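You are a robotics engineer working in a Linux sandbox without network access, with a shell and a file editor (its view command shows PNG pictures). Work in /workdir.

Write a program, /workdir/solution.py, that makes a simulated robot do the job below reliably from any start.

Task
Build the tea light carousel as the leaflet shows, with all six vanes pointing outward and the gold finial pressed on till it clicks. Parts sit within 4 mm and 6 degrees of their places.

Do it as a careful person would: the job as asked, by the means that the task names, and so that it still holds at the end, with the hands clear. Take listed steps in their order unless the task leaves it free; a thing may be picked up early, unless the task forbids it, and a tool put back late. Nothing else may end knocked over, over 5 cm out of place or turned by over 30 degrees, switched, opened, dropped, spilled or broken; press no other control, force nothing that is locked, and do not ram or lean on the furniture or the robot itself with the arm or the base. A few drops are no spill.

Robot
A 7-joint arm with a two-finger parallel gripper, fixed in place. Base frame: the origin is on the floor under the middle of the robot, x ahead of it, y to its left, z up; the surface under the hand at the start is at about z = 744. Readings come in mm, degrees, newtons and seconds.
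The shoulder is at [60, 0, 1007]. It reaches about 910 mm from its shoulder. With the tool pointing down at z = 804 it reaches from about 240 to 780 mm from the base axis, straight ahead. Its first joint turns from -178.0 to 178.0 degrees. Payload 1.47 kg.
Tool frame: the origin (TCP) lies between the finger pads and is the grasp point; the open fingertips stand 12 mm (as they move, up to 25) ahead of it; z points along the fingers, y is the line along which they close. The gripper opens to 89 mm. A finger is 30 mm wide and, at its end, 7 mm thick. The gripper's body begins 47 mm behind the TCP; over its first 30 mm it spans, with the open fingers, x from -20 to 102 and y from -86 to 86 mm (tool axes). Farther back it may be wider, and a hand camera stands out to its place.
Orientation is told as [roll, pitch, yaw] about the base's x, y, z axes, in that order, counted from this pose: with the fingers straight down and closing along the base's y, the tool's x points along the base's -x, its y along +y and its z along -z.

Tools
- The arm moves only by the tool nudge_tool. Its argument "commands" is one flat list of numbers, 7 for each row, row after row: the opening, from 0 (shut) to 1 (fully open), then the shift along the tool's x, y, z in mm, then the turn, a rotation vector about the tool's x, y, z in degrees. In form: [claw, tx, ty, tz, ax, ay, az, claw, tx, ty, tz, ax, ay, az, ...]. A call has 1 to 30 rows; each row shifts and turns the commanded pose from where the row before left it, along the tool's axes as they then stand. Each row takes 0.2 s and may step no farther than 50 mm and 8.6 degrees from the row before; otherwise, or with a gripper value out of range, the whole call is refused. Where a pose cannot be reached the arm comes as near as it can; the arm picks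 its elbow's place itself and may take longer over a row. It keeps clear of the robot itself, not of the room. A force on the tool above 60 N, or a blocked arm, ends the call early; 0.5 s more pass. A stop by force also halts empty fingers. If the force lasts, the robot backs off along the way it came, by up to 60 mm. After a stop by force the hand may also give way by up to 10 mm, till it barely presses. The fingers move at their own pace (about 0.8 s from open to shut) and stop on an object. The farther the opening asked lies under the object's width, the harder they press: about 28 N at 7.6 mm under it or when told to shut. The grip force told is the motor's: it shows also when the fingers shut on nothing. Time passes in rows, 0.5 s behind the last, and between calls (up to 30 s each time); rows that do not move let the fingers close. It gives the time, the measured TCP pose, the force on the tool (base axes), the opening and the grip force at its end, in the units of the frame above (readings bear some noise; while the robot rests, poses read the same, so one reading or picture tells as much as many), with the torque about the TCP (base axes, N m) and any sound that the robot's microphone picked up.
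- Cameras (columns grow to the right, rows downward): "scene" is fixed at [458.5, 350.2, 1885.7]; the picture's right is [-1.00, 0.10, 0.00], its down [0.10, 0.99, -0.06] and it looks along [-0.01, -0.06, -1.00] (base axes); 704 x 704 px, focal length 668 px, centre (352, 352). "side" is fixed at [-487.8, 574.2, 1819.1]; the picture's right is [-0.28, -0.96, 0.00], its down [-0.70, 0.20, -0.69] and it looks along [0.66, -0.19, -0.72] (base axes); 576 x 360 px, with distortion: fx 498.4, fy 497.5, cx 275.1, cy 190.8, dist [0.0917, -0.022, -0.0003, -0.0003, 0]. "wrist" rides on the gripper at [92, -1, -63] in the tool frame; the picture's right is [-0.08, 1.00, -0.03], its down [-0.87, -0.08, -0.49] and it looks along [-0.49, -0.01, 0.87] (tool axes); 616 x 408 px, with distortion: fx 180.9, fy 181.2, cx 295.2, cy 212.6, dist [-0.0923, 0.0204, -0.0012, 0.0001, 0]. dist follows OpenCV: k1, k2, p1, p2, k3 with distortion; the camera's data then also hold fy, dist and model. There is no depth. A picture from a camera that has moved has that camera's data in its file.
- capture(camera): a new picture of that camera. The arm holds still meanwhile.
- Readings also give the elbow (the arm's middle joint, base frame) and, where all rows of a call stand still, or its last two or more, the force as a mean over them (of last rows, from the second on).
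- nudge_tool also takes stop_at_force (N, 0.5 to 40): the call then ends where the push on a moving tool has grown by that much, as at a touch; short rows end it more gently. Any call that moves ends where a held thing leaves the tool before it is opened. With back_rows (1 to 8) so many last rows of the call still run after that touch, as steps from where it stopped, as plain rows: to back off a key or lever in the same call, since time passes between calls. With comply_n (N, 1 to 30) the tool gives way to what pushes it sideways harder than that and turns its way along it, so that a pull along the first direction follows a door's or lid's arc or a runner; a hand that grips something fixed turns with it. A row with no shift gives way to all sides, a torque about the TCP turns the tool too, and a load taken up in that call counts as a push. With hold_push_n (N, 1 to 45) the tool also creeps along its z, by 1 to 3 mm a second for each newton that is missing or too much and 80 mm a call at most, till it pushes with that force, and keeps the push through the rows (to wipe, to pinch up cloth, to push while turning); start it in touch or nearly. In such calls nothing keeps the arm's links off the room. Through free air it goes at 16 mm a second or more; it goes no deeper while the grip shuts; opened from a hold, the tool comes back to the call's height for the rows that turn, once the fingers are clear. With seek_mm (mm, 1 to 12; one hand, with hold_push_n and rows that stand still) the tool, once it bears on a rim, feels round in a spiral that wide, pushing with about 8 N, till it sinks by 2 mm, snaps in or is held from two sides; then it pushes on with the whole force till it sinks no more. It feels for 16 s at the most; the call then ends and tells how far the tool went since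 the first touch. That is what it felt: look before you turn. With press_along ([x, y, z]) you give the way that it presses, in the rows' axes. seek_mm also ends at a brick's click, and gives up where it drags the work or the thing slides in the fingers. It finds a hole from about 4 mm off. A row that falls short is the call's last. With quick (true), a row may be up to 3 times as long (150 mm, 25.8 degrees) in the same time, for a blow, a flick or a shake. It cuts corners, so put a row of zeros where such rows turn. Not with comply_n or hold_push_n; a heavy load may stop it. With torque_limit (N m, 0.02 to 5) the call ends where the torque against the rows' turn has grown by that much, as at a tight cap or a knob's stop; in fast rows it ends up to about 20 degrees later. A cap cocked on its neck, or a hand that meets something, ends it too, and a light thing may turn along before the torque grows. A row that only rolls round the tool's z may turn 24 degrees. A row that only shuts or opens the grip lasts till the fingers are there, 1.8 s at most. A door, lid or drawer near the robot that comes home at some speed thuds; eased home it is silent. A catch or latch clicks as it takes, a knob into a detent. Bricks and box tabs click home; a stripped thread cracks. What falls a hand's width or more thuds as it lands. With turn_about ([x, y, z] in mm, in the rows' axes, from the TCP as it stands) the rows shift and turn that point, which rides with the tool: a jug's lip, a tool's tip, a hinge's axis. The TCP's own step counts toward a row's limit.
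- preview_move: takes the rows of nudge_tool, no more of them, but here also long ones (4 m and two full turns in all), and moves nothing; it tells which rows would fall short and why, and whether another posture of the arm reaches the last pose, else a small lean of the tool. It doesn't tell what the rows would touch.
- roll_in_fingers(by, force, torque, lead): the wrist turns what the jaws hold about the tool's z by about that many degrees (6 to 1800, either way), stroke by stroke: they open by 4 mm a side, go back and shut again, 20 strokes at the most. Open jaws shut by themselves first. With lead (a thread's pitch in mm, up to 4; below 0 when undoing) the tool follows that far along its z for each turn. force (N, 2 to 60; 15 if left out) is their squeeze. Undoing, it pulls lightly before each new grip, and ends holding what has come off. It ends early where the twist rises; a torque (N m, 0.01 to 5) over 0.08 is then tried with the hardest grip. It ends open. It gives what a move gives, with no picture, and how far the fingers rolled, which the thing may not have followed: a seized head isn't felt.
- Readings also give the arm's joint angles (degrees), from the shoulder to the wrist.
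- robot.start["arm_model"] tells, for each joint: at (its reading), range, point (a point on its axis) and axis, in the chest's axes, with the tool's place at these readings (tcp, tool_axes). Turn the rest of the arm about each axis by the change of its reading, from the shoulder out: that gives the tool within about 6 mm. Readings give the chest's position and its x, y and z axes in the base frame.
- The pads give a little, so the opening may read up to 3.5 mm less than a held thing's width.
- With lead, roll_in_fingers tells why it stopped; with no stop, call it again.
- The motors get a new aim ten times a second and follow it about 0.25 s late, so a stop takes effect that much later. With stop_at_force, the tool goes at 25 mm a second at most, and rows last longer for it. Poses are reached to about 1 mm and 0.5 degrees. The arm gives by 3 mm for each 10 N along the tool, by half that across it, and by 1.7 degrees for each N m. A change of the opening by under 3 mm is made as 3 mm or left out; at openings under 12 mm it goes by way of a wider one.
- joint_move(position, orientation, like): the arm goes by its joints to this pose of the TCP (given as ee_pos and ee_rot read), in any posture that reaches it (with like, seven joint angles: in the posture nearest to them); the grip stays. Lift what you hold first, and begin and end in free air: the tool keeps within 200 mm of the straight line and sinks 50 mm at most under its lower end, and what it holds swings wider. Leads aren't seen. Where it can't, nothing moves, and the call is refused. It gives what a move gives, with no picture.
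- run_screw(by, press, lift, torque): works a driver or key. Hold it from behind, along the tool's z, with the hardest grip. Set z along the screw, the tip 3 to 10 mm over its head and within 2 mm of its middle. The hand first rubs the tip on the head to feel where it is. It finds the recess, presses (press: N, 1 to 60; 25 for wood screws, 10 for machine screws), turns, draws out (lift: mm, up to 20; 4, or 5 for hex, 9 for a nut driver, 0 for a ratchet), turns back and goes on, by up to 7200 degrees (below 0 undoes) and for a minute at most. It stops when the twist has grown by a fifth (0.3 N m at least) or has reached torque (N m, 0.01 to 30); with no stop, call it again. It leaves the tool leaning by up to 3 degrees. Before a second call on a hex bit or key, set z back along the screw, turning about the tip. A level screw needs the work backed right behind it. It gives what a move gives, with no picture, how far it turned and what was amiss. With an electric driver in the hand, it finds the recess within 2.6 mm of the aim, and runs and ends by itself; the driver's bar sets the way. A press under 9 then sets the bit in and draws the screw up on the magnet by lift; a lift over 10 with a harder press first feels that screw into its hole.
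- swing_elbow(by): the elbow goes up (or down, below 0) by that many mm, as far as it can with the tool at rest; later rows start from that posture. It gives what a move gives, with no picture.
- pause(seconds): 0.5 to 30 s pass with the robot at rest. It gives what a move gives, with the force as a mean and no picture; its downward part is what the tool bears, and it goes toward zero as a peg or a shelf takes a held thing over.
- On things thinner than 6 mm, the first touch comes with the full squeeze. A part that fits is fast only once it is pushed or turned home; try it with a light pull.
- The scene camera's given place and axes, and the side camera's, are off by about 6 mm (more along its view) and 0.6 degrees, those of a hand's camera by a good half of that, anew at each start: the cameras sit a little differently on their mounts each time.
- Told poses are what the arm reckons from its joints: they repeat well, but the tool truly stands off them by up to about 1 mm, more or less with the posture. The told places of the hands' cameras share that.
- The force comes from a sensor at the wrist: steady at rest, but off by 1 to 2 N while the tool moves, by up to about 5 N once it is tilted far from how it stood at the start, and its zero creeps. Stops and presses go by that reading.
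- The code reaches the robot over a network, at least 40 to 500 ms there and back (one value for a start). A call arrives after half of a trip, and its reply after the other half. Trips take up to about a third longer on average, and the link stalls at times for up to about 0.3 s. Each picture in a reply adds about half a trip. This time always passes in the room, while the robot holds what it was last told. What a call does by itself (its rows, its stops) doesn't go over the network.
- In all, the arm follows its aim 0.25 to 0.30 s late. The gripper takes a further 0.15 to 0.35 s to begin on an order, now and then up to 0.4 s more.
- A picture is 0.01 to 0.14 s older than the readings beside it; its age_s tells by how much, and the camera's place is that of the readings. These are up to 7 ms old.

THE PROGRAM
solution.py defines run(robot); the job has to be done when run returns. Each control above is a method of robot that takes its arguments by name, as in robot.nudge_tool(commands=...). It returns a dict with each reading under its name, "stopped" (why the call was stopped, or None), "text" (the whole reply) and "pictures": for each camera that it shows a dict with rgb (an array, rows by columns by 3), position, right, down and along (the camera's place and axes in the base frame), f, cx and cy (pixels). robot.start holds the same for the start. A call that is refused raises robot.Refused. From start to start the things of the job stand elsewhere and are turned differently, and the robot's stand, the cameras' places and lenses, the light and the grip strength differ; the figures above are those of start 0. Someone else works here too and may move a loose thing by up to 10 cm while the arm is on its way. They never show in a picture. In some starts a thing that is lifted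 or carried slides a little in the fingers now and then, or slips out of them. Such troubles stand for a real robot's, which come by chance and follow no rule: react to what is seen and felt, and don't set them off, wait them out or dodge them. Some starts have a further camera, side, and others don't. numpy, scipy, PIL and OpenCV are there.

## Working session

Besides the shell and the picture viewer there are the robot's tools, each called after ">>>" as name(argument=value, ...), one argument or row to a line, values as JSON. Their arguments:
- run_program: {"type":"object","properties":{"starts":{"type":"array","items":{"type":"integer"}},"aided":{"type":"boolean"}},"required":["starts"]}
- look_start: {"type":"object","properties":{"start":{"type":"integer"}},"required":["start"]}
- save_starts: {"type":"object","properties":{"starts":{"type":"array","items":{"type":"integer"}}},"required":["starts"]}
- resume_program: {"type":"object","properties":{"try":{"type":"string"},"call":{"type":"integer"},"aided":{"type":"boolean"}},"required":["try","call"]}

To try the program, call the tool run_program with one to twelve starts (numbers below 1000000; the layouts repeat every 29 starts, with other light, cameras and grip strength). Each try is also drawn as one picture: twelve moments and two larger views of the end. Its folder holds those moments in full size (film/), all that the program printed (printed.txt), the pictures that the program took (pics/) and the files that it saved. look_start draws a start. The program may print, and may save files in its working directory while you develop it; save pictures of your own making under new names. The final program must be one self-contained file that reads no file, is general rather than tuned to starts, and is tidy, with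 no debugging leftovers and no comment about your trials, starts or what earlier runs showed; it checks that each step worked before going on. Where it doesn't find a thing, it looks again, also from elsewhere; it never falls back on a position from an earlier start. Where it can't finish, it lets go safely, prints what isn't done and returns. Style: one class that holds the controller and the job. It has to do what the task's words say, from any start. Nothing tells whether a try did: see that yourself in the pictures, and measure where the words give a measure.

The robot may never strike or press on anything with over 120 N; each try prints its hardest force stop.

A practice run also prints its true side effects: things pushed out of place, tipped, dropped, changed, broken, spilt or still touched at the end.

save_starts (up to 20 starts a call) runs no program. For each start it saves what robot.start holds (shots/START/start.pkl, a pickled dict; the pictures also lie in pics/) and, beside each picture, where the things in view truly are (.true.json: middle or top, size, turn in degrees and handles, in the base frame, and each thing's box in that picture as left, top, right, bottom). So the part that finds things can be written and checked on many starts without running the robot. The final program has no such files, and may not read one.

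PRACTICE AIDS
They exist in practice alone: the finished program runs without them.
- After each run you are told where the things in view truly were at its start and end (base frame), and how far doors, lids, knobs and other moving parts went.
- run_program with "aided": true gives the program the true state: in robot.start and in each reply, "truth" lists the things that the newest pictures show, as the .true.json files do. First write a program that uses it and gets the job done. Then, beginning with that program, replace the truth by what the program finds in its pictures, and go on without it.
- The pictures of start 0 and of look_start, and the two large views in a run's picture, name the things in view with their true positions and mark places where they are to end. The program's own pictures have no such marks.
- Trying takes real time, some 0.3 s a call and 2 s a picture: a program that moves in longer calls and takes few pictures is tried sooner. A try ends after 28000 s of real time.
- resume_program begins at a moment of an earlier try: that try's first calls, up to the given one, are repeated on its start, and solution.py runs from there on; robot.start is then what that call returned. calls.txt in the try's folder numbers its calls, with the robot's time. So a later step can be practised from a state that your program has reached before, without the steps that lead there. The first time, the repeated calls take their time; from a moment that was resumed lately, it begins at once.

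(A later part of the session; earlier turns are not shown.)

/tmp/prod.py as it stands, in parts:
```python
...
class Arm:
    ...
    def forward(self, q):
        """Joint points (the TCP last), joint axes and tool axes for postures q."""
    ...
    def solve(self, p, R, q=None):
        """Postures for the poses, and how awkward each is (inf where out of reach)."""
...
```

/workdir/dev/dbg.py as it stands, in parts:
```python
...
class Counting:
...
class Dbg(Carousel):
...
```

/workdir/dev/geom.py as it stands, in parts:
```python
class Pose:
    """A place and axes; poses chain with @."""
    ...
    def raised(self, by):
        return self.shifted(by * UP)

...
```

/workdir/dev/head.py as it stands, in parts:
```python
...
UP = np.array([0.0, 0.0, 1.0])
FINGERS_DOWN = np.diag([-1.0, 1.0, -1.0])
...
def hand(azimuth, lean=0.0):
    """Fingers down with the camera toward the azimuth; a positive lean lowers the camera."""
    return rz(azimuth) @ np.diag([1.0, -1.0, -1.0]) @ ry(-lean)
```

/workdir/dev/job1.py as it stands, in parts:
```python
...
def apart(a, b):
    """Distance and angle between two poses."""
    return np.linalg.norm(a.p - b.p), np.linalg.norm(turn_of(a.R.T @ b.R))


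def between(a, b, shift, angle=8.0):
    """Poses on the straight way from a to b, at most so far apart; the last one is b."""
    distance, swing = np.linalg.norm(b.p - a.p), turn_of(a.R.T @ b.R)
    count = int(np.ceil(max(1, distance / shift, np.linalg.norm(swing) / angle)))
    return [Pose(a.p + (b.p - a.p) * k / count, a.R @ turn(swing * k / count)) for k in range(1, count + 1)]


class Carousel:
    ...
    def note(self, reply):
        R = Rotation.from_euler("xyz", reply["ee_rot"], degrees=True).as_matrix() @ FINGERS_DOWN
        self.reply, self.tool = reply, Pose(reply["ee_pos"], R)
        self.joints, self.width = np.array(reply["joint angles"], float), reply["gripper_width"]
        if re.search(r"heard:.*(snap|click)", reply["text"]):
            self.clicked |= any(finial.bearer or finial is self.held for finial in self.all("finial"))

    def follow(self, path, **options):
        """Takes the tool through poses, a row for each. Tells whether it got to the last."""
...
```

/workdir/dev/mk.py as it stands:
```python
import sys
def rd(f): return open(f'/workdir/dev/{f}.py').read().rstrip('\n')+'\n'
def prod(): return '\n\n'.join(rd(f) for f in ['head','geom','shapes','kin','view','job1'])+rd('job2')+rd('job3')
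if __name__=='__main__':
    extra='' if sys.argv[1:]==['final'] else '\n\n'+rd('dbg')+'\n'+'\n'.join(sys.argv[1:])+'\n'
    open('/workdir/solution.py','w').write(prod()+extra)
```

>>> run_program(
  starts=[2,3,5,6],
)

```text
start 2: the program ran to its end; ended at 885 s after 400 calls; force stops 0; side effects: none; picture: runs/015_start2/film.png
truly, at the start (base frame, mm): carousel base middle [518.0, -104.0, 768.0], turned 119.0 degrees; tea light middle [581.0, -396.0, 752.0], turned -168.0 degrees; tea light middle [327.0, -212.0, 752.0], turned -51.0 degrees; tea light middle [575.0, -538.0, 752.0], turned 161.0 degrees; tea light middle [318.0, -388.0, 752.0], turned -121.0 degrees; carousel spindle middle [538.0, -311.0, 847.0], turned 167.0 degrees; turntable middle [286.0, -23.0, 758.0], turned 46.0 degrees; fir tree middle [362.0, -348.0, 772.0], turned 120.0 degrees; fir tree middle [312.0, -142.0, 772.0], turned 123.0 degrees; fir tree middle [431.0, -349.0, 772.0], turned -55.0 degrees; fir tree middle [375.0, -573.0, 772.0], turned 130.0 degrees; vane hub middle [328.0, 189.0, 752.0], turned 131.0 degrees; wooden vane middle [368.0, 103.0, 752.0], turned 157.0 degrees; wooden vane middle [324.0, 318.0, 751.0], turned 124.0 degrees; wooden vane middle [441.0, 432.0, 751.0], turned 86.0 degrees; wooden vane middle [596.0, 231.0, 751.0], turned -85.0 degrees
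truly, at the end (base frame, mm): carousel base middle [518.0, -104.0, 768.0], turned 119.0 degrees; tea light middle [496.0, -181.0, 771.0], turned 42.0 degrees; tea light middle [596.0, -125.0, 771.0], turned 11.0 degrees; tea light middle [440.0, -83.0, 771.0], turned -79.0 degrees; tea light middle [540.0, -27.0, 771.0], turned -90.0 degrees; carousel spindle middle [518.0, -104.0, 860.0], turned 102.0 degrees; turntable middle [518.0, -104.0, 814.0], turned -69.0 degrees; fir tree middle [530.0, -135.0, 834.0], turned 158.0 degrees; fir tree middle [549.0, -92.0, 834.0], turned -139.0 degrees; fir tree middle [506.0, -72.0, 834.0], turned 119.0 degrees; fir tree middle [488.0, -115.0, 834.0], turned -86.0 degrees; vane hub middle [518.0, -104.0, 936.0], turned -44.0 degrees; wooden vane middle [394.0, -398.0, 751.0], turned -120.0 degrees; wooden vane middle [324.0, 318.0, 751.0], turned 124.0 degrees; wooden vane middle [441.0, 432.0, 751.0], turned 86.0 degrees; wooden vane middle [596.0, 231.0, 751.0], turned -85.0 degrees

start 3: the program ran to its end; ended at 940 s after 460 calls; force stops 0; side effects: none; picture: runs/015_start3/film.png
truly, at the start (base frame, mm): carousel base middle [273.0, 329.0, 755.0], turned -142.0 degrees; tea light middle [452.0, 183.0, 739.0], turned -180.0 degrees; tea light middle [517.0, 405.0, 739.0], turned -65.0 degrees; tea light middle [627.0, 448.0, 739.0], turned -89.0 degrees; tea light middle [759.0, 125.0, 739.0], turned 117.0 degrees; carousel spindle middle [494.0, 267.0, 837.0], turned 114.0 degrees; turntable middle [101.0, 470.0, 745.0], turned 169.0 degrees; fir tree middle [478.0, 496.0, 759.0], turned 76.0 degrees; fir tree middle [384.0, 161.0, 759.0], turned 8.0 degrees; fir tree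 middle [621.0, 246.0, 759.0], turned -80.0 degrees; fir tree middle [588.0, 324.0, 759.0], turned 24.0 degrees; vane hub middle [1.0, 499.0, 739.0], turned 59.0 degrees; wooden vane middle [126.0, 788.0, 738.0], turned 72.0 degrees; wooden vane middle [-78.0, 732.0, 738.0], turned 78.0 degrees; wooden vane middle [176.0, 677.0, 738.0], turned -108.0 degrees; wooden vane middle [-101.0, 586.0, 739.0], turned -116.0 degrees
truly, at the end (base frame, mm): carousel base middle [273.0, 329.0, 755.0], turned -142.0 degrees; tea light middle [283.0, 411.0, 758.0], turned -113.0 degrees; tea light middle [356.0, 319.0, 758.0], turned -163.0 degrees; tea light middle [263.0, 246.0, 758.0], turned 54.0 degrees; tea light middle [191.0, 338.0, 758.0], turned 98.0 degrees; carousel spindle middle [273.0, 330.0, 850.0], turned 95.0 degrees; turntable middle [273.0, 330.0, 803.0], turned 99.0 degrees; fir tree middle [279.0, 297.0, 824.0], turned -172.0 degrees; fir tree middle [268.0, 363.0, 823.0], turned 107.0 degrees; fir tree middle [307.0, 335.0, 823.0], turned -161.0 degrees; fir tree middle [240.0, 325.0, 823.0], turned -103.0 degrees; vane hub middle [273.0, 331.0, 929.0], turned 157.0 degrees; wooden vane middle [281.0, 266.0, 938.0], turned -83.0 degrees; wooden vane middle [213.0, 357.0, 936.0], turned 157.0 degrees; wooden vane middle [326.0, 371.0, 936.0], turned 37.0 degrees; wooden vane middle [266.0, 397.0, 936.0], turned 97.0 degrees

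start 5: the program ran to its end; ended at 751 s after 347 calls; force stops 0; side effects: none; picture: runs/015_start5/film.png
truly, at the start (base frame, mm): carousel base middle [479.0, 1.0, 762.0], turned -70.0 degrees; tea light middle [541.0, -387.0, 745.0], turned 139.0 degrees; tea light middle [395.0, -184.0, 745.0], turned -102.0 degrees; tea light middle [409.0, -313.0, 745.0], turned -158.0 degrees; tea light middle [311.0, 407.0, 745.0], turned -44.0 degrees; carousel spindle middle [611.0, -230.0, 844.0], turned 111.0 degrees; turntable middle [353.0, 203.0, 751.0], turned -81.0 degrees; fir tree middle [439.0, -194.0, 766.0], turned -98.0 degrees; fir tree middle [300.0, -166.0, 766.0], turned -160.0 degrees; fir tree middle [349.0, -375.0, 766.0], turned 113.0 degrees; fir tree middle [636.0, -46.0, 766.0], turned 126.0 degrees; vane hub middle [631.0, -452.0, 745.0], turned 167.0 degrees; wooden vane middle [477.0, 537.0, 744.0], turned 146.0 degrees; wooden vane middle [500.0, 373.0, 764.0], turned 8.0 degrees; wooden vane middle [508.0, 321.0, 764.0], turned 8.0 degrees; wooden vane middle [261.0, 262.0, 744.0], turned -90.0 degrees
truly, at the end (base frame, mm): carousel base middle [479.0, 0.0, 762.0], turned -70.0 degrees; tea light middle [403.0, 35.0, 765.0], turned 159.0 degrees; tea light middle [555.0, -34.0, 765.0], turned -119.0 degrees; tea light middle [514.0, 77.0, 765.0], turned -92.0 degrees; tea light middle [445.0, -76.0, 765.0], turned -53.0 degrees; carousel spindle middle [479.0, 0.0, 858.0], turned 83.0 degrees; turntable middle [479.0, 0.0, 810.0], turned -128.0 degrees; fir tree middle [500.0, 27.0, 831.0], turned -1.0 degrees; fir tree middle [507.0, -21.0, 831.0], turned -148.0 degrees; fir tree middle [459.0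, -27.0, 831.0], turned -45.0 degrees; fir tree middle [453.0, 21.0, 831.0], turned -31.0 degrees; vane hub middle [480.0, 0.0, 937.0], turned 80.0 degrees; wooden vane middle [477.0, 537.0, 744.0], turned 146.0 degrees; wooden vane middle [500.0, 373.0, 764.0], turned 8.0 degrees; wooden vane middle [508.0, 321.0, 764.0], turned 8.0 degrees; wooden vane middle [261.0, 262.0, 744.0], turned -90.0 degrees

start 6: the program ran to its end; ended at 1051 s after 510 calls; force stops 0; side effects: none; picture: runs/015_start6/film.png
truly, at the start (base frame, mm): carousel base middle [495.0, 78.0, 764.0], turned -79.0 degrees; tea light middle [444.0, -261.0, 748.0], turned -9.0 degrees; tea light middle [381.0, -187.0, 748.0], turned -73.0 degrees; tea light middle [352.0, -97.0, 748.0], turned 45.0 degrees; tea light middle [632.0, -342.0, 748.0], turned -64.0 degrees; carousel spindle middle [572.0, -147.0, 842.0], turned -48.0 degrees; turntable middle [324.0, 248.0, 753.0], turned 151.0 degrees; fir tree middle [676.0, -185.0, 767.0], turned -83.0 degrees; fir tree middle [680.0, -12.0, 767.0], turned 68.0 degrees; fir tree middle [628.0, 92.0, 767.0], turned 133.0 degrees; fir tree middle [462.0, -391.0, 767.0], turned -117.0 degrees; vane hub middle [305.0, -312.0, 748.0], turned 54.0 degrees; wooden vane middle [678.0, 391.0, 747.0], turned -63.0 degrees; wooden vane middle [495.0, 608.0, 747.0], turned 129.0 degrees; wooden vane middle [557.0, 390.0, 765.0], turned 0.0 degrees; wooden vane middle [577.0, 304.0, 747.0], turned 107.0 degrees
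truly, at the end (base frame, mm): carousel base middle [495.0, 78.0, 764.0], turned -79.0 degrees; tea light middle [452.0, 12.0, 766.0], turned -27.0 degrees; tea light middle [539.0, 145.0, 766.0], turned -18.0 degrees; tea light middle [562.0, 35.0, 766.0], turned -34.0 degrees; tea light middle [429.0, 123.0, 766.0], turned -37.0 degrees; carousel spindle middle [496.0, 79.0, 855.0], turned -101.0 degrees; turntable middle [496.0, 79.0, 809.0], turned 146.0 degrees; fir tree middle [478.0, 52.0, 829.0], turned 78.0 degrees; fir tree middle [515.0, 106.0, 828.0], turned -164.0 degrees; fir tree middle [523.0, 61.0, 829.0], turned 24.0 degrees; fir tree middle [469.0, 97.0, 829.0], turned 14.0 degrees; vane hub middle [498.0, 80.0, 930.0], turned 25.0 degrees; wooden vane middle [503.0, 143.0, 937.0], turned 85.0 degrees; wooden vane middle [441.0, 53.0, 939.0], turned -155.0 degrees; wooden vane middle [446.0, 116.0, 938.0], turned 145.0 degrees; wooden vane middle [492.0, 17.0, 938.0], turned -95.0 degrees
```

```bash
cd /workdir; ./dev/q | cut -c1-170
```

```text
## 015_start2
 6 sight 0.53 [526.64 -97.63 734.91] [ 0.04 0.14 -15.43]
 31 calibrated 0.942 745.84 [ 518.07 -103.64 745.84] -15.35 [-0.7 1.34 -7.57 -0.08 0.13 -0.13] [-3.85 -0.01 2.43 -0. 0.04 0.38]
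tea 54 feel False off [0.9 0.09 3.15] F [-0.1, 0.0, 0.2]
tea 60 recognise tree {'reach': 12} False 0.45 [ 434. -348. 746.] [0. 0. 0.] 1.0
tea 60 recognise tree {'reach': 12} False 0.45 [ 364. -348. 746.] [0. 0. 0.] 1.0
tea 75 feel False off [0.29 0.3 3.4 ] F [-0.6, 0.1, 0.4]
tea 78 seat 0.71 [ 0.77 -0.18 2.41] [-0.56 2.14 0.03]
tea 96 feel False off [ 0. -0.38 3.12] F [-0.1, 0.0, 0.6]
tea 117 feel False off [ 0.13 -0.33 5.86] F [-0.7, 0.3, 0.1]
spin 131 recognise tree {'reach': 12} False 0.45 [ 434. -348. 746.] [0. 0. 0.] 1.0
tree 175 recognise tree {} True 0.56 [ 312. -142. 746.] [ 0.21 0.31 -0. ] 1.0
tree 187 inhand False [-0.13 0.13 0.28] [-0.16 0.27 0.07] [0.12 0.06] 0.39
tree 196 recognise tree {} True 0.68 [ 362. -348. 746.] [-1.85 -0.25 -0. ] 1.0
tree 199 recognise tree {} True 0.69 [ 362. -348. 746.] [-0.12 -0.08 -0. ] 1.0
tree 213 inhand False [-0.03 0.02 0.03] [-0.09 -0.08 0.04] [-0.02 0.14] 0.4
tree 220 recognise tree {} True 0.64 [ 432. -349. 746.] [ 0.8 -0.36 -0.01] 1.0
tree 258 inhand False [-0.14 -0.24 0.29] [ 0.2 0.04 -0.09] [0.04 0.04] 0.39
fini 300 inhand True [-3.51 0.07 3.14] [-0.17 -4.81 0.2 ] [-0.1 0.13] 0.58
fini 303 feel False off [ 0.42 -0.3 9.65] F [-0.5, 0.0, 0.0]
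fini 311 feel False off [ 0.46 -0.16 9.78] F [-0.6, 0.0, 0.0]
fini 313 feel False off [0.41 0.29 9.68] F [-0.4, -0.2, -0.3]
fini 321 feel False off [ 0.46 -0.8 7.36] F [0.0, 0.4, 0.6]
fini  ! 324 ['heard: snap'] [-1.0, -0.1, 25.3]
vane 342 inhand True [ 1.44 -0.62 -4.35] [ 0.64 2.39 -0.29] [-0.18 0.21] 0.44
vane 343 feel False off [ 0.66 -0.55 19.45] F [-0.2, 0.0, 0.5]
vane 351 feel False off [ 0.81 -0.26 19.69] F [0.0, 0.3, 0.7]
vane 353 feel False off [ 0.07 -0.04 19.69] F [-0.1, 0.1, 1.2]
vane 355 feel False off [-0.55 -0.59 13.79] F [-1.5, -0.4, -0.2]
vane 360 bearer [ 1.44 0.43 -0.07] [0.27 0.59 4.12] tilt [1.14 0.01] [0.48 0.58]
vane 363 feel False off [ 0.85 -0.27 19.64] F [-0.1, 0.1, 0.2]
vane 365 feel False off [ 0.72 0.89 19.64] F [-0.3, 0.4, 1.3]
vane 367 feel False off [ 1.2 -1.21 19.84] F [-0.2, 0.1, 1.0]
vane 369 feel False off [-0.63 -0.58 19.04] F [-1.0, 0.0, 1.0]
vane vane (6 to go): the vane did not go in.
vane 375 feel False off [0.86 0.42 4.64] F [0.0, 0.2, 0.1]
vane vane (6 to go): the arm did not get through (out of reach).
vane vane (6 to go): the arm did not get through (out of reach).
vane vane (6 to go): the arm did not get through (out of reach).
vane 394 feel False off [ 17.38 -4.8 -21.81] F [-0.2, -0.5, 0.0]
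vane Not done: vane (6 to go) and the steps after it.
vane END vane (6 to go) cpu 97 real 898
## 015_start3
 31 calibrated 0.974 731.42 [272.91 328.65 731.42] -6.92 [ 1.51 -1.29 -6.71 0.02 0.3 -0.1 ] [ 1.21 2.65 2.05 0. -0.02 -0.12]
tea 52 feel False off [0.19 0.43 4.78] F [-0.3, 0.1, 0.0]
tea 115 feel False off [-0.02 -0.18 2.89] F [-0.2, 0.4, 0.3]
fini 298 feel False off [0.1 0.13 7.19] F [0.1, 0.2, 1.8]
fini  ! 300 ['heard: snap'] [0.2, 0.4, 17.1]
vane 309 inhand False [ 0.13 -0.74 0.13] [-2.03 0.76 0.5 ]
vane 322 seat 0.72 [ 0. -0.44 0.12] [-1.48 2.87 0.91]
vane 337 bearer [-0.02 2.58 0.02] [-0.8 -0.19 -1.55] tilt [0.03 1.18] [0.69 0.73]
vane 343 seat 0.81 [ 1.78 0.6 -0.01] [-0.83 3.66 0.34]
vane 387 seat 0.76 [ 0.69 0.16 -0.04] [0.18 2.65 0.93]
vane 387 plan False 4.3 az 90 z [ 0.4 0.28 -0.87] gc 2.8 cpu 0.1
vane 389 travel [102. 59. 21. 57. -51. 69. 47.] planned [117. 57. -9. 59. -24. 60. 38.]
vane 390 plan False 4.11 az 90 z [ 0.4 0.28 -0.87] gc 2.8 cpu 0.1
vane 414 inhand True [ 0.3 -0.26 -0.25] [-1.38 -0.31 -0.17] [-0.31 0.11] 0.69
vane 422 plan False 4.61 az 84 z [ 0.43 0.23 -0.87] gc 2.8 cpu 0.1
vane 425 plan False 4.28 az 84 z [ 0.43 0.23 -0.87] gc 2.8 cpu 0.1
vane 449 inhand True [ 0.38 -0.07 -0.25] [-1.97 0.07 -0.33] [-0.2 0.14] 0.75
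vane END None cpu 105 real 934
## 015_start5
 4 travel [-22. -58. -33. 129. -28. 103. 38.] planned [-85. -42. 0. 131. 0. 91. 0.]
 30 calibrated 0.985 737.4 [479.19 0.18 737.4 ] -24.54 [-1.18 -2.17 2.51 -0.45 -0.02 -0.06] [ 7.26 -14.46 -6.25 0. 0.02 0.18]
tea 115 feel False off [0.28 0.01 2.89] F [0.0, 0.2, 0.2]
tree 245 feel False off [-0.38 0.69 6.76] F [0.2, 0.8, -0.6]
fini 270 plan False 8.97 az -72 z [ 0.08 -0.25 -0.97] gc 5.6 cpu 0.1
fini 273 plan False 8.71 az -72 z [ 0.08 -0.25 -0.97] gc 5.6 cpu 0.1
fini 309 feel False off [0.7 0.25 7.96] F [-0.2, -0.4, 1.4]
fini  ! 311 ['heard: snap'] [-0.6, -0.2, 16.9]
vane 315 recognise vane {} False 0.2 [312. 22. 756.] [0. 0. 0.] 0.86
vane vane (6 to go): the vane is not where it was seen.
vane 319 travel [-22. -58. -33. 129. -28. 103. 38.] planned [-85. -42. 0. 131. 0. 91. 0.]
vane 320 plan False inf cpu 0.5
vane 323 travel [-11. -32. -20. 174. 20. 26. -76.] planned [-39. -30. 14. 171. 49. 35. -95.]
vane 324 plan False inf cpu 0.2
vane vane (6 to go): the vane cannot be reached.
vane 329 plan False inf cpu 0.4
vane 332 plan False inf cpu 0.2
vane vane (6 to go): the vane cannot be reached.
vane 337 plan False inf cpu 0.4
vane 340 plan False inf cpu 0.2
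vane vane (6 to go): the vane cannot be reached.
vane Not done: vane (6 to go) and the steps after it.
vane END vane (6 to go) cpu 84 real 719
## 015_start6
 30 calibrated 0.935 741.77 [495.84 78.43 741.77] -33.6 [-0.67 1.5 2.16 -0.12 0.1 0.15] [-7.27 -4.71 -8.15 0. 0.11 0.27]
tea 74 feel False off [0.35 0.47 3.73] F [0.0, 0.2, 0.5]
tea 80 recognise tree {'reach': 12} False 0.04 [ 462. -392. 742.] [0. 0. 0.] 1.0
tea 95 feel False off [ 0.46 -0.16 2.87] F [-0.2, -0.1, -0.1]
tea 101 recognise tea light {} True 0.63 [ 632. -342. 742.] [-0.44 0.31 0. ] 1.0
tree  ! 173 stopped in row 12: the held thing left the tool ['heard: thud'] [0.6, 0.7, 0.3]
tree tree (4 to go): the tree left the fingers.
tree 201 travel [ 10. 51. -33. 69. 48. 84. 46.] planned [-13. 47. 5. 71. 21. 74. 58.]
fini 312 feel False off [0.66 0.14 7.63] F [0.3, -0.3, 1.0]
fini  ! 317 ['heard: snap'] [-1.7, -0.9, 40.0]
vane 331 inhand True [ 0.25 0.51 -0.14] [ 0.93 0.18 -0.57] [-0.17 0.08] 0.63
vane 339 seat 0.38 [ 0.88 -1.92 -0.5 ] [-0.08 -1.58 0.41]
vane 361 seat 0.7 [ 1.18 0.67 -0.52] [ 0.63 2.29 -0.22]
vane 382 plan False 5.94 az 127 z [ 0.01 0.01 -1. ] gc 5.3 cpu 0.1
vane 385 plan False 5.88 az 127 z [ 0.01 0.01 -1. ] gc 5.3 cpu 0.1
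vane 394 feel False off [ 0.52 -1.01 3.84] F [0.0, -1.2, 1.0]
vane 404 inhand False [ 0.16 0.28 -0.37] [-2.39 -0.1 0.49]
vane 417 seat 0.65 [ 0.88 -0.02 0.17] [1.25 2.33 1.35]
vane 417 plan False 7.11 az -63 z [ 0.17 0.27 -0.95] gc 5.9 cpu 0.1
vane 420 plan False 7.0 az -63 z [ 0.17 0.27 -0.95] gc 5.9 cpu 0.1
vane  ! 424 stopped in row 1: the held thing left the tool [] [0.0, -1.1, 1.1]
vane vane (2 to go): the fingers missed the vane.
vane 430 plan False 7.39 az 116 z [ 0.17 0.27 -0.95] gc 6.2 cpu 0.1
vane 433 plan False 7.97 az 115 z [ 0.01 0.15 -0.99] gc 6.2 cpu 0.1
vane 436 plan False 7.85 az 115 z [ 0.01 0.15 -0.99] gc 6.2 cpu 0.1
vane  ! 440 stopped in row 1: the held thing left the tool [] [0.2, -1.1, 1.8]
vane vane (2 to go): the fingers missed the vane.
vane 445 plan False 7.37 az 113 z [ 0.19 0.26 -0.95] gc 6.2 cpu 0.1
vane 448 plan False 7.28 az 113 z [ 0.19 0.26 -0.95] gc 6.2 cpu 0.1
vane 463 recognise vane {} True 0.934 [ 488. -290. 759.] [ 3.19 -8.64 0. ] 0.86
vane 487 travel [ 45. 43. 19. 86. -62. 46. -30.] planned [ 73. 43. -19. 89. -31. 33. -44.]
vane 493 inhand False [ 0.29 0.18 -0.42] [-2.17 0.3 0.78]
vane 499 inhand True [ 0.18 -0.02 0.38] [ 0.07 -2.51 -0.27] [-0.49 0.34] 0.58
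vane 507 seat 0.64 [ 0.45 -1.01 -0.23] [-1.83 2.57 0.59]
vane END None cpu 121 real 1045
```

```bash
cd /workdir && cat > dev/w <<'E'
#!/usr/bin/env python3
# w run start from to : prints between call numbers
import sys,re,glob
r,s,a,b=sys.argv[1:5];n=0
for l in open(glob.glob(f'/workdir/runs/{int(r):03d}_start{s}')[0]+'/printed.txt'):
    m=re.match(r'(?:  ! )?(\d+) ',l);n=int(m.group(1)) if m else n
    if int(a)<=n<=int(b) and l.strip() and 'touch []' not in l: print(re.sub(r'^(\d+) \d+s',r'\1',re.sub(' +',' ',l.strip()))[:160])
E
chmod +x dev/w; dev/w 15 2 325 343; dev/w 15 2 380 386; echo; dev/w 15 5 312 324; echo; dev/w 15 6 168 182;  ./dev/x "
for r,a,b in (((15,2),325,352),((15,5),312,326),((15,6),380,445),((15,6),165,185)): print([(n,e['by'][:5]) for n,e in Run(r).L.items() if a<n<b])
"
```

```text
325 ===== vane
325 plan True 7.56 az -23 z [ 0.32 0.49 -0.81] gc 3.1 cpu 1.4
328 recognise vane {} True 0.78 [408. 83. 761.] [-0.39 -0.57 0. ] 0.75
328 plan True 7.43 az -23 z [ 0.32 0.49 -0.81] gc 3.1 cpu 1.3
331 feel True off [ 0.36 -0.12 -0.25] F [-0.9, -0.1, -0.1]
332 fingers 0.0 10.3 27.9 F [-0.8, -0.1, -0.3]
333 inhand False [-0.08 -0.69 0.01] [-0.57 0.53 0.47]
338 inhand False [-0.03 0.04 -0.06] [-0.4 -0.02 -0.35] [-0.02 0.09] 0.42
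340 inhand False [-0.03 -0.13 -0.02] [ 0.07 -0.09 -0.01] [-0.04 0.12] 0.44
340 bearer [ 0.67 -1.37 -0.09] [-0.22 0.08 0.53] tilt [ 0.09 -0.12] [0.56 0.55]
342 inhand True [ 1.44 -0.62 -4.35] [ 0.64 2.39 -0.29] [-0.18 0.21] 0.44
342 bearer [-0.11 0.03 0.02] [-0.04 0.06 0.08] tilt [ 0.15 -0.08] [0.56 0.55 0.59]
343 feel False off [ 0.66 -0.55 19.45] F [-0.2, 0.0, 0.5]
380 survey {}
380 ===== vane
380 plan True 7.62 az 125 z [ 0.6 0.29 -0.75] gc 2.4 cpu 0.6
vane (6 to go): the arm did not get through (out of reach).
382 feel True off [-0.19 0.32 0.13] F [-0.5, -0.3, -0.3]
386 survey {}
386 ===== vane
386 plan True 7.62 az 125 z [ 0.6 0.29 -0.75] gc 2.4 cpu 0.6
vane (6 to go): the arm did not get through (out of reach).

312 ===== vane
312 plan True 6.03 az -97 z [-0.37 0.35 -0.86] gc 2.5 cpu 1.7
315 recognise vane {} False 0.2 [312. 22. 756.] [0. 0. 0.] 0.86
vane (6 to go): the vane is not where it was seen.
316 feel True off [0.2 0.34 0.78] F [-0.3, -1.2, 1.6]
319 travel [-22. -58. -33. 129. -28. 103. 38.] planned [-85. -42. 0. 131. 0. 91. 0.]
320 survey {}
320 ===== vane
320 plan True inf cpu 0.4
320 plan False inf cpu 0.5
323 travel [-11. -32. -20. 174. 20. 26. -76.] planned [-39. -30. 14. 171. 49. 35. -95.]
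324 recognise vane {} True 0.79 [369. -42. 744.] [ -0.05 3.33 -11.22] -0.97
324 plan True inf cpu 0.1
324 plan False inf cpu 0.2
vane (6 to go): the vane cannot be reached.

169 feel True off [-0.23 0.23 -0.07] F [0.2, -0.1, 0.1]
170 fingers 0.0 20.4 27.8 F [0.3, 0.0, 0.4]
171 inhand False [-0.23 -0.22 0.34] [ 0.14 1.12 -0.05]
! 173 stopped in row 12: the held thing left the tool ['heard: thud'] [0.6, 0.7, 0.3]
tree (4 to go): the tree left the fingers.
174 feel True off [-0.16 0.6 -0.6 ] F [0.2, -0.1, 0.2]
178 survey {}
178 ===== tree
178 plan True 5.6 az 75 z [-0.14 -0.54 -0.83] gc 0.6 cpu 2.8
181 recognise tree {} True 0.87 [629. 92. 742.] [-0.52 0.78 -0. ] 1.0
181 plan True 5.7 az 74 z [-0.15 -0.54 -0.83] gc 0.6 cpu 2.9
[(328, 'appro'), (330, 'grip'), (333, 'look_'), (338, 'look_'), (340, 'look_'), (342, 'look_'), (346, 'look_'), (348, 'look_'), (350, 'look_')]
[(315, 'appro'), (320, 'overv'), (324, 'appro')]
[(382, 'check'), (385, 'appro'), (387, 'grip'), (390, 'look_'), (399, 'appro'), (401, 'grip'), (404, 'look_'), (409, 'look_'), (411, 'look_'), (413, 'look_'), (417, 'check'), (420, 'appro'), (422, 'grip'), (430, 'overv'), (433, 'appro'), (436, 'appro'), (438, 'grip')]
[(166, 'appro'), (168, 'grip'), (171, 'look_'), (178, 'overv'), (181, 'appro'), (183, 'grip')]
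```

```bash
cd /workdir && ./dev/x "many([(15,2,333,None,60),(15,2,340,None,60),(15,2,342,None,60),(15,2,346,None,60),(15,5,320,None,0),(15,5,324,'vane',150),(15,6,422,'vane',70),(15,6,178,'base',330)])"; ./dev/x "
R=Run((15,2));j,v=R.at(380,'after');t=j.nearest(j.loose('vane'));g=j.plan_picking(t)[1];goal=above(t.pose@g.pose,65)
print(t.pose.p,j.joints,j.arm.solve(goal.p,goal.R))
"
```

```text
380 0s   plan 7.62 az 125 z [ 0.6   0.29 -0.75] gc 2.4 cpu 0.7
[346.16 276.92 761.47] [-90.3 -42.1   0.4 131.    0.2  91.1  -0.3] (array([[  42.85,  -16.66,    3.61,  165.02, -122.3 ,   14.73,   38.  ]]), array([1.92]))
```

View /workdir/v/a.png

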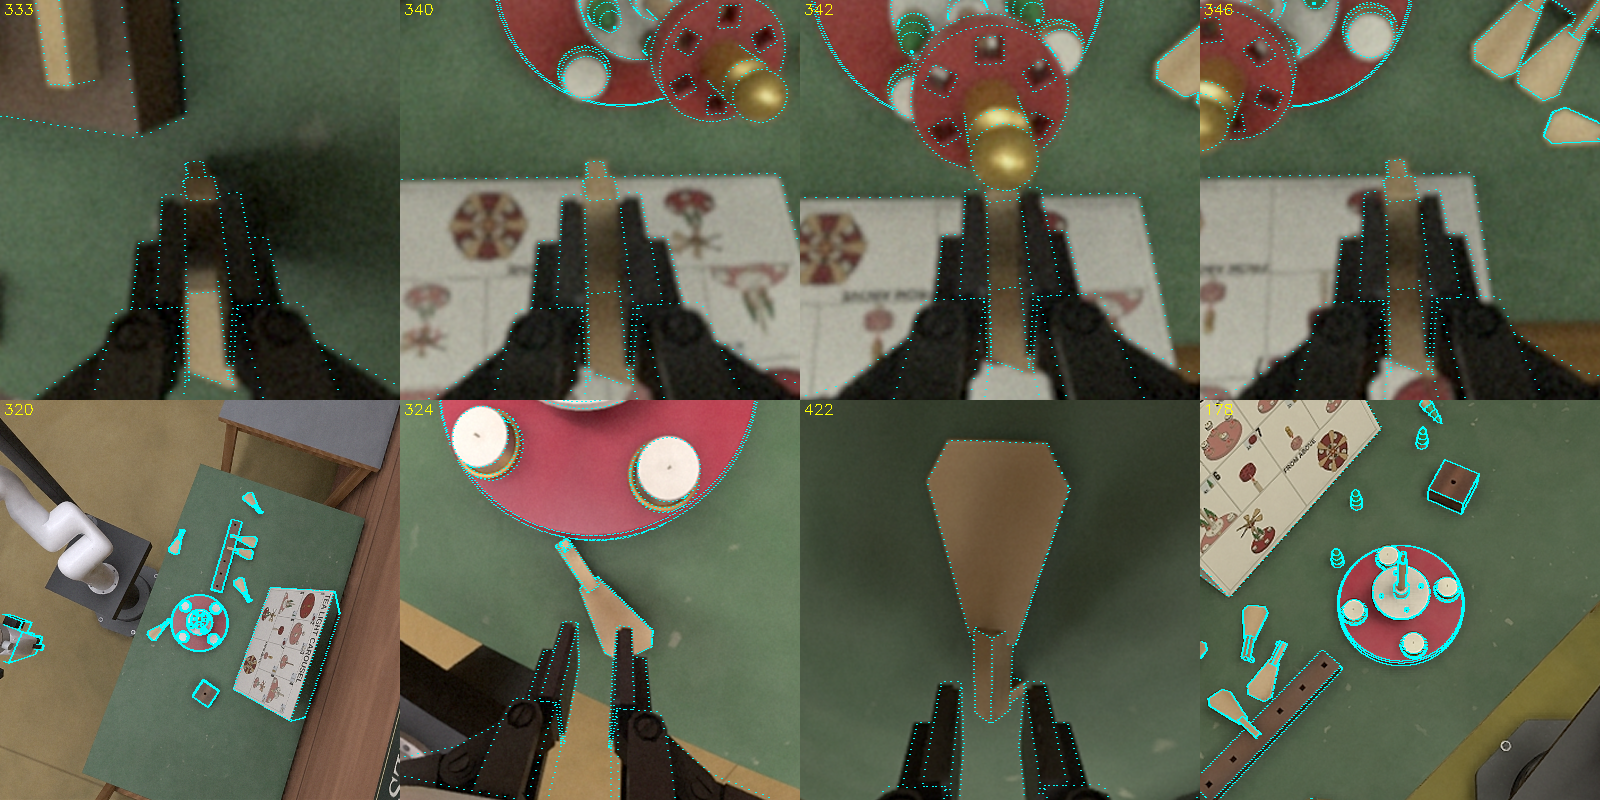

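```bash
cd /workdir && cat > /tmp/e1.py <<'E'
def run(robot):
    j = Dbg(Counting(robot))
    def jm(q):
        pts,_,R = j.arm.forward(q); p = Pose(pts[0,-1], R[0]); t = j.reply['time']; t0=time.time()
        try:
            j.note(robot.joint_move(position=p.p.tolist(), orientation=Rotation.from_matrix(p.R @ FINGERS_DOWN).as_euler('xyz', degrees=True).tolist(), like=[float(a) for a in q]))
        except robot.Refused as e: print('refused', e); return
        j.aim = p; print(np.round(q), '->', j.joints - q, 'dt %.1f real %.1f' % (j.reply['time'] - t, time.time()-t0), np.round(apart(p, j.tool), 2), j.reply['stopped'], p.p.round())
    def go(p, R): jm(j.arm.solve(p, R)[0][0])
    go([60,-260,1100], hand(-90))
    q = np.array([42.85,-16.66,3.61,165.02,-122.3,14.73,38.]); pts,_,R = j.arm.forward(q)
    top = j.arm.solve(pts[0,-1] + 230*UP, R[0], q)[0][0]
    a = j.joints.copy(); jm(top); print(j.reply['text'])
    jm((a + top) / 2); jm(top)
    for k in range(3): print(j.follow(between(j.aim, j.aim.raised(-70), 35)), j.joints, j.arm.solve(j.aim.p, j.aim.R, q)[0][0].round())
    for k in range(3): print(j.follow(between(j.aim, j.aim.raised(70), 35)), j.joints)
    for p, R in (([500,0,1050], hand(150, 20)), ([520,-20,1050], hand(-150, 20)), ([600,300,1000], hand(40, -30)), ([400,-400,1000], hand(60, 30)), ([450,0,1000], hand(70, -80)), ([450,5,1000], hand(70, -80))):
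        go(p, R); print(j.follow(between(j.aim, j.aim.raised(-40), 35)), j.joints, np.round(apart(j.aim, j.tool), 2))
    print(' \n' * 1500)
E
python3 dev/mk.py "$(cat /tmp/e1.py)"
```

```text
(no output)
```

>>> run_program(
  starts=[2],
)

```text
start 2: the program ran to its end; ended at 51 s after 22 calls; force stops 0; side effects: none; picture: runs/016_start2/film.png
truly, at the start (base frame, mm): carousel base middle [518.0, -104.0, 768.0], turned 119.0 degrees; tea light middle [581.0, -396.0, 752.0], turned -168.0 degrees; tea light middle [327.0, -212.0, 752.0], turned -51.0 degrees; tea light middle [575.0, -538.0, 752.0], turned 161.0 degrees; tea light middle [318.0, -388.0, 752.0], turned -121.0 degrees; carousel spindle middle [538.0, -311.0, 847.0], turned 167.0 degrees; turntable middle [286.0, -23.0, 758.0], turned 46.0 degrees; fir tree middle [362.0, -348.0, 772.0], turned 120.0 degrees; fir tree middle [312.0, -142.0, 772.0], turned 123.0 degrees; fir tree middle [431.0, -349.0, 772.0], turned -55.0 degrees; fir tree middle [375.0, -573.0, 772.0], turned 130.0 degrees; vane hub middle [328.0, 189.0, 752.0], turned 131.0 degrees; wooden vane middle [368.0, 103.0, 752.0], turned 157.0 degrees; wooden vane middle [324.0, 318.0, 751.0], turned 124.0 degrees; wooden vane middle [441.0, 432.0, 751.0], turned 86.0 degrees; wooden vane middle [596.0, 231.0, 751.0], turned -85.0 degrees
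truly, at the end (base frame, mm): carousel base middle [518.0, -104.0, 768.0], turned 119.0 degrees; tea light middle [581.0, -396.0, 752.0], turned -168.0 degrees; tea light middle [327.0, -212.0, 752.0], turned -51.0 degrees; tea light middle [575.0, -538.0, 752.0], turned 161.0 degrees; tea light middle [318.0, -388.0, 752.0], turned -121.0 degrees; carousel spindle middle [538.0, -311.0, 847.0], turned 167.0 degrees; turntable middle [286.0, -23.0, 758.0], turned 46.0 degrees; fir tree middle [362.0, -348.0, 772.0], turned 120.0 degrees; fir tree middle [312.0, -142.0, 772.0], turned 123.0 degrees; fir tree middle [431.0, -349.0, 772.0], turned -55.0 degrees; fir tree middle [375.0, -573.0, 772.0], turned 130.0 degrees; vane hub middle [328.0, 189.0, 752.0], turned 131.0 degrees; wooden vane middle [368.0, 103.0, 752.0], turned 157.0 degrees; wooden vane middle [324.0, 318.0, 751.0], turned 124.0 degrees; wooden vane middle [441.0, 432.0, 751.0], turned 86.0 degrees; wooden vane middle [596.0, 231.0, 751.0], turned -85.0 degrees
```

```bash
cd /workdir && ./dev/p | sed 's/  */ /g' | cut -c1-260
```

```text
/workdir/runs/016_start2
[-90. -42. -0. 130. -0. 92. 0.] -> [ 0.76 -0.28 -0.59 0.19 -0.3 -0.22 0.56] dt 3.5 real 1.5 [0.3 0.41] None [ 60. -260. 1100.]
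[ 78. -58. -15. 158. -49. 54. -40.] -> [-2.47 0.52 1.8 0.27 1.95 -1.32 -1.22] dt 4.3 real 1.9 [0.75 0.25] None [ 292. 251. 1059.]
time: 7.8
ee_pos: [291.3, 251.6, 1058.4]
ee_rot: [40.9, -7.6, -55.5]
ft_force: [-0.9, -0.6, 0.1]
ft_torque: [0.05, -0.09, 0.01]
gripper_width: 88.8
grip_force: 0.0
joint angles: [75.5, -57.9, -13.1, 158.0, -46.9, 53.1, -41.6]
elbow: [15.8, -217.1, 1206.0]
chest position: [-0.2, -0.0, 1006.9]
chest axes: [[1.0, 0.0, 0.0], [0.0, 1.0, 0.0], [0.0, 0.0, 1.0]]
[ -6. -50. -8. 144. -25. 73. -20.] -> [-0.09 -0.24 -0.05 0.19 0.17 -0.06 -0.11] dt 2.6 real 1.4 [0.5 0.32] None [ 325. -147. 1075.]
[ 78. -58. -15. 158. -49. 54. -40.] -> [-2.37 0.22 1.6 0.47 1.85 -1.52 -1.42] dt 2.6 real 1.2 [0.75 0.15] None [ 292. 251. 1059.]
True [ 71.3 -55.3 -16.2 167.5 -55.8 41.6 -34.4] [ 74. -55. -18. 167. -57. 43. -33.]
True [ 62.5 -43.2 -16.1 172.3 -72.5 25.5 -19.1] [ 85. -51. -36. 171. -83. 43. -14.]
True [ 61. -23.8 -17. 168.3 -109.9 18.8 19.9] [ 40. -22. 5. 167. -113. 11. 27.]
True [ 59.7 -43.1 -13.6 172.6 -70.1 23.8 -21. ]
True [ 69. -54.9 -14.5 167.6 -53.5 40. -36.2]
True [ 72.8 -57.8 -11.6 158.4 -44.7 51.3 -43.6]
[ 3. -20. 2. 129. -13. 55. -139.] -> [-0.15 0.22 0.02 -0.22 0.26 0.24 -0.3 ] dt 3.0 real 1.4 [0.57 0.3 ] None [ 500. 0. 1050.]
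True [ 3. -18.8 1.5 134.4 -14.1 48.8 -137.7] [0.3 0.22]
[ -6. -16. -1. 125. 14. 55. 136.] -> [-0.93 0.03 0.81 -0.09 0.34 0.16 -0.23] dt 6.5 real 2.8 [0.54 0. ] None [ 520. -20. 1050.]
True [ -6.7 -14.4 -0.4 130.3 15.8 49.1 134. ] [0.28 0.16]
[ 26. 9. 2. 112. 11. 30. -21.] -> [-3.09 -0.05 3.4 0.27 -1.5 -0.29 1.18] dt 4.2 real 1.8 [1.07 0.17] None [ 600. 300. 1000.]
True [ 22.7 11.9 5.8 115.1 11.6 24.1 -21.1] [0.54 0.14]
[-37. 6. -2. 110. -33. 64. -84.] -> [ 2.65 0.15 -2.6 -0.23 0.33 0.11 -0.13] dt 3.1 real 1.4 [1.58 0.1 ] None [ 400. -400. 1000.]
True [-34.1 7.7 -4.8 113.3 -34.3 59.1 -80.7] [0.37 0.2 ]
[ -37. -1. -0. 139. 70. 94. -140.] -> [ 11.35 0.15 -11.28 -0.02 -0.02 0.01 -0.12] dt 3.3 real 1.8 [0.79 0.24] None [ 450. -0. 1000.]
True [ -25.8 4.6 -11.4 139.5 70.9 92.7 -146.1] [0.65 0.37]
[ -37. -2. -0. 140. 71. 94. -140.] -> [ 11.17 -0.01 -11.18 0.05 -0.33 -0.12 0.02] dt 1.3 real 0.6 [0.57 0.15] None [ 450. 5. 1000.]
True [ -25.2 4. -11.2 140.1 71.4 92.2 -146. ] [0.44 0.33]
```

```bash
cd /workdir && dev/w 15 6 420 425; dev/w 15 6 439 440;  dev/w 15 6 450 463; dev/w 15 2 292 318 | grep -v bearer; grep -n "def recognise" -A3 dev/dbg.py | head -8
```

```text
420 recognise vane {} True 0.976 [661. 430. 759.] [-0.07 -0.39 0. ] 0.86
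420 plan True inf cpu 0.0
420 plan False 7.0 az -63 z [ 0.17 0.27 -0.95] gc 5.9 cpu 0.1
423 feel True off [-0.21 0.3 0.45] F [-0.1, -1.0, 1.0]
! 424 stopped in row 1: the held thing left the tool [] [0.0, -1.1, 1.1]
424 fingers 0.0 0.0 22.1 F [0.0, -1.1, 1.1]
425 fingers 21.41 20.9 0.0 F [0.0, -1.0, 0.9]
vane (2 to go): the fingers missed the vane.
439 feel True off [0.68 0.13 0.42] F [-0.2, -0.9, 1.1]
! 440 stopped in row 1: the held thing left the tool [] [0.2, -1.1, 1.8]
440 fingers 0.0 0.0 23.1 F [0.2, -1.1, 1.8]
451 feel True off [-0.27 -0.11 -0.02] F [-0.3, -1.0, 1.3]
452 fingers 0.0 11.3 27.9 F [1.9, -0.9, 5.5]
457 feel True off [-0.51 0.02 0.67] F [-0.1, -1.1, 1.1]
458 fingers 21.41 20.9 0.0 F [-0.2, -1.0, 0.9]
459 ===== vane
459 plan True 12.59 az -155 z [ 0.04 0.57 -0.82] gc 2.2 cpu 1.3
463 recognise vane {} True 0.934 [ 488. -290. 759.] [ 3.19 -8.64 0. ] 0.86
463 plan True 12.03 az -159 z [ 0.08 0.57 -0.82] gc 2.2 cpu 1.3
292 fingers 0.0 18.7 28.2 F [-1.0, 0.1, 0.0]
293 inhand False [ 0.59 -0.09 0.55] [ 0.23 -0.06 -0.3 ]
300 inhand True [-3.51 0.07 3.14] [-0.17 -4.81 0.2 ] [-0.1 0.13] 0.58
303 feel False off [ 0.42 -0.3 9.65] F [-0.5, 0.0, 0.0]
311 feel False off [ 0.46 -0.16 9.78] F [-0.6, 0.0, 0.0]
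313 feel False off [0.41 0.29 9.68] F [-0.4, -0.2, -0.3]
315 feel False off [0.01 0.29 0.78] F [-0.6, 0.1, -0.7]
316 fingers 23.74 23.5 0.1 F [-0.4, -0.2, -0.6]
318 seat 0.53 [0.25 0.07 1.56] [ 0.49 -0.18 0.11]
55:    def recognise(s, t, v, **k):
56-        p = t.pose; r = super().recognise(t, v, **k)
57-        if not k or not r: s.report('  recognise', t.name, k, r, float(s.score), t.pose.p.round(), t.pose.p - p.p, float(t.pose.R[2, 2]))
58-        return r
```

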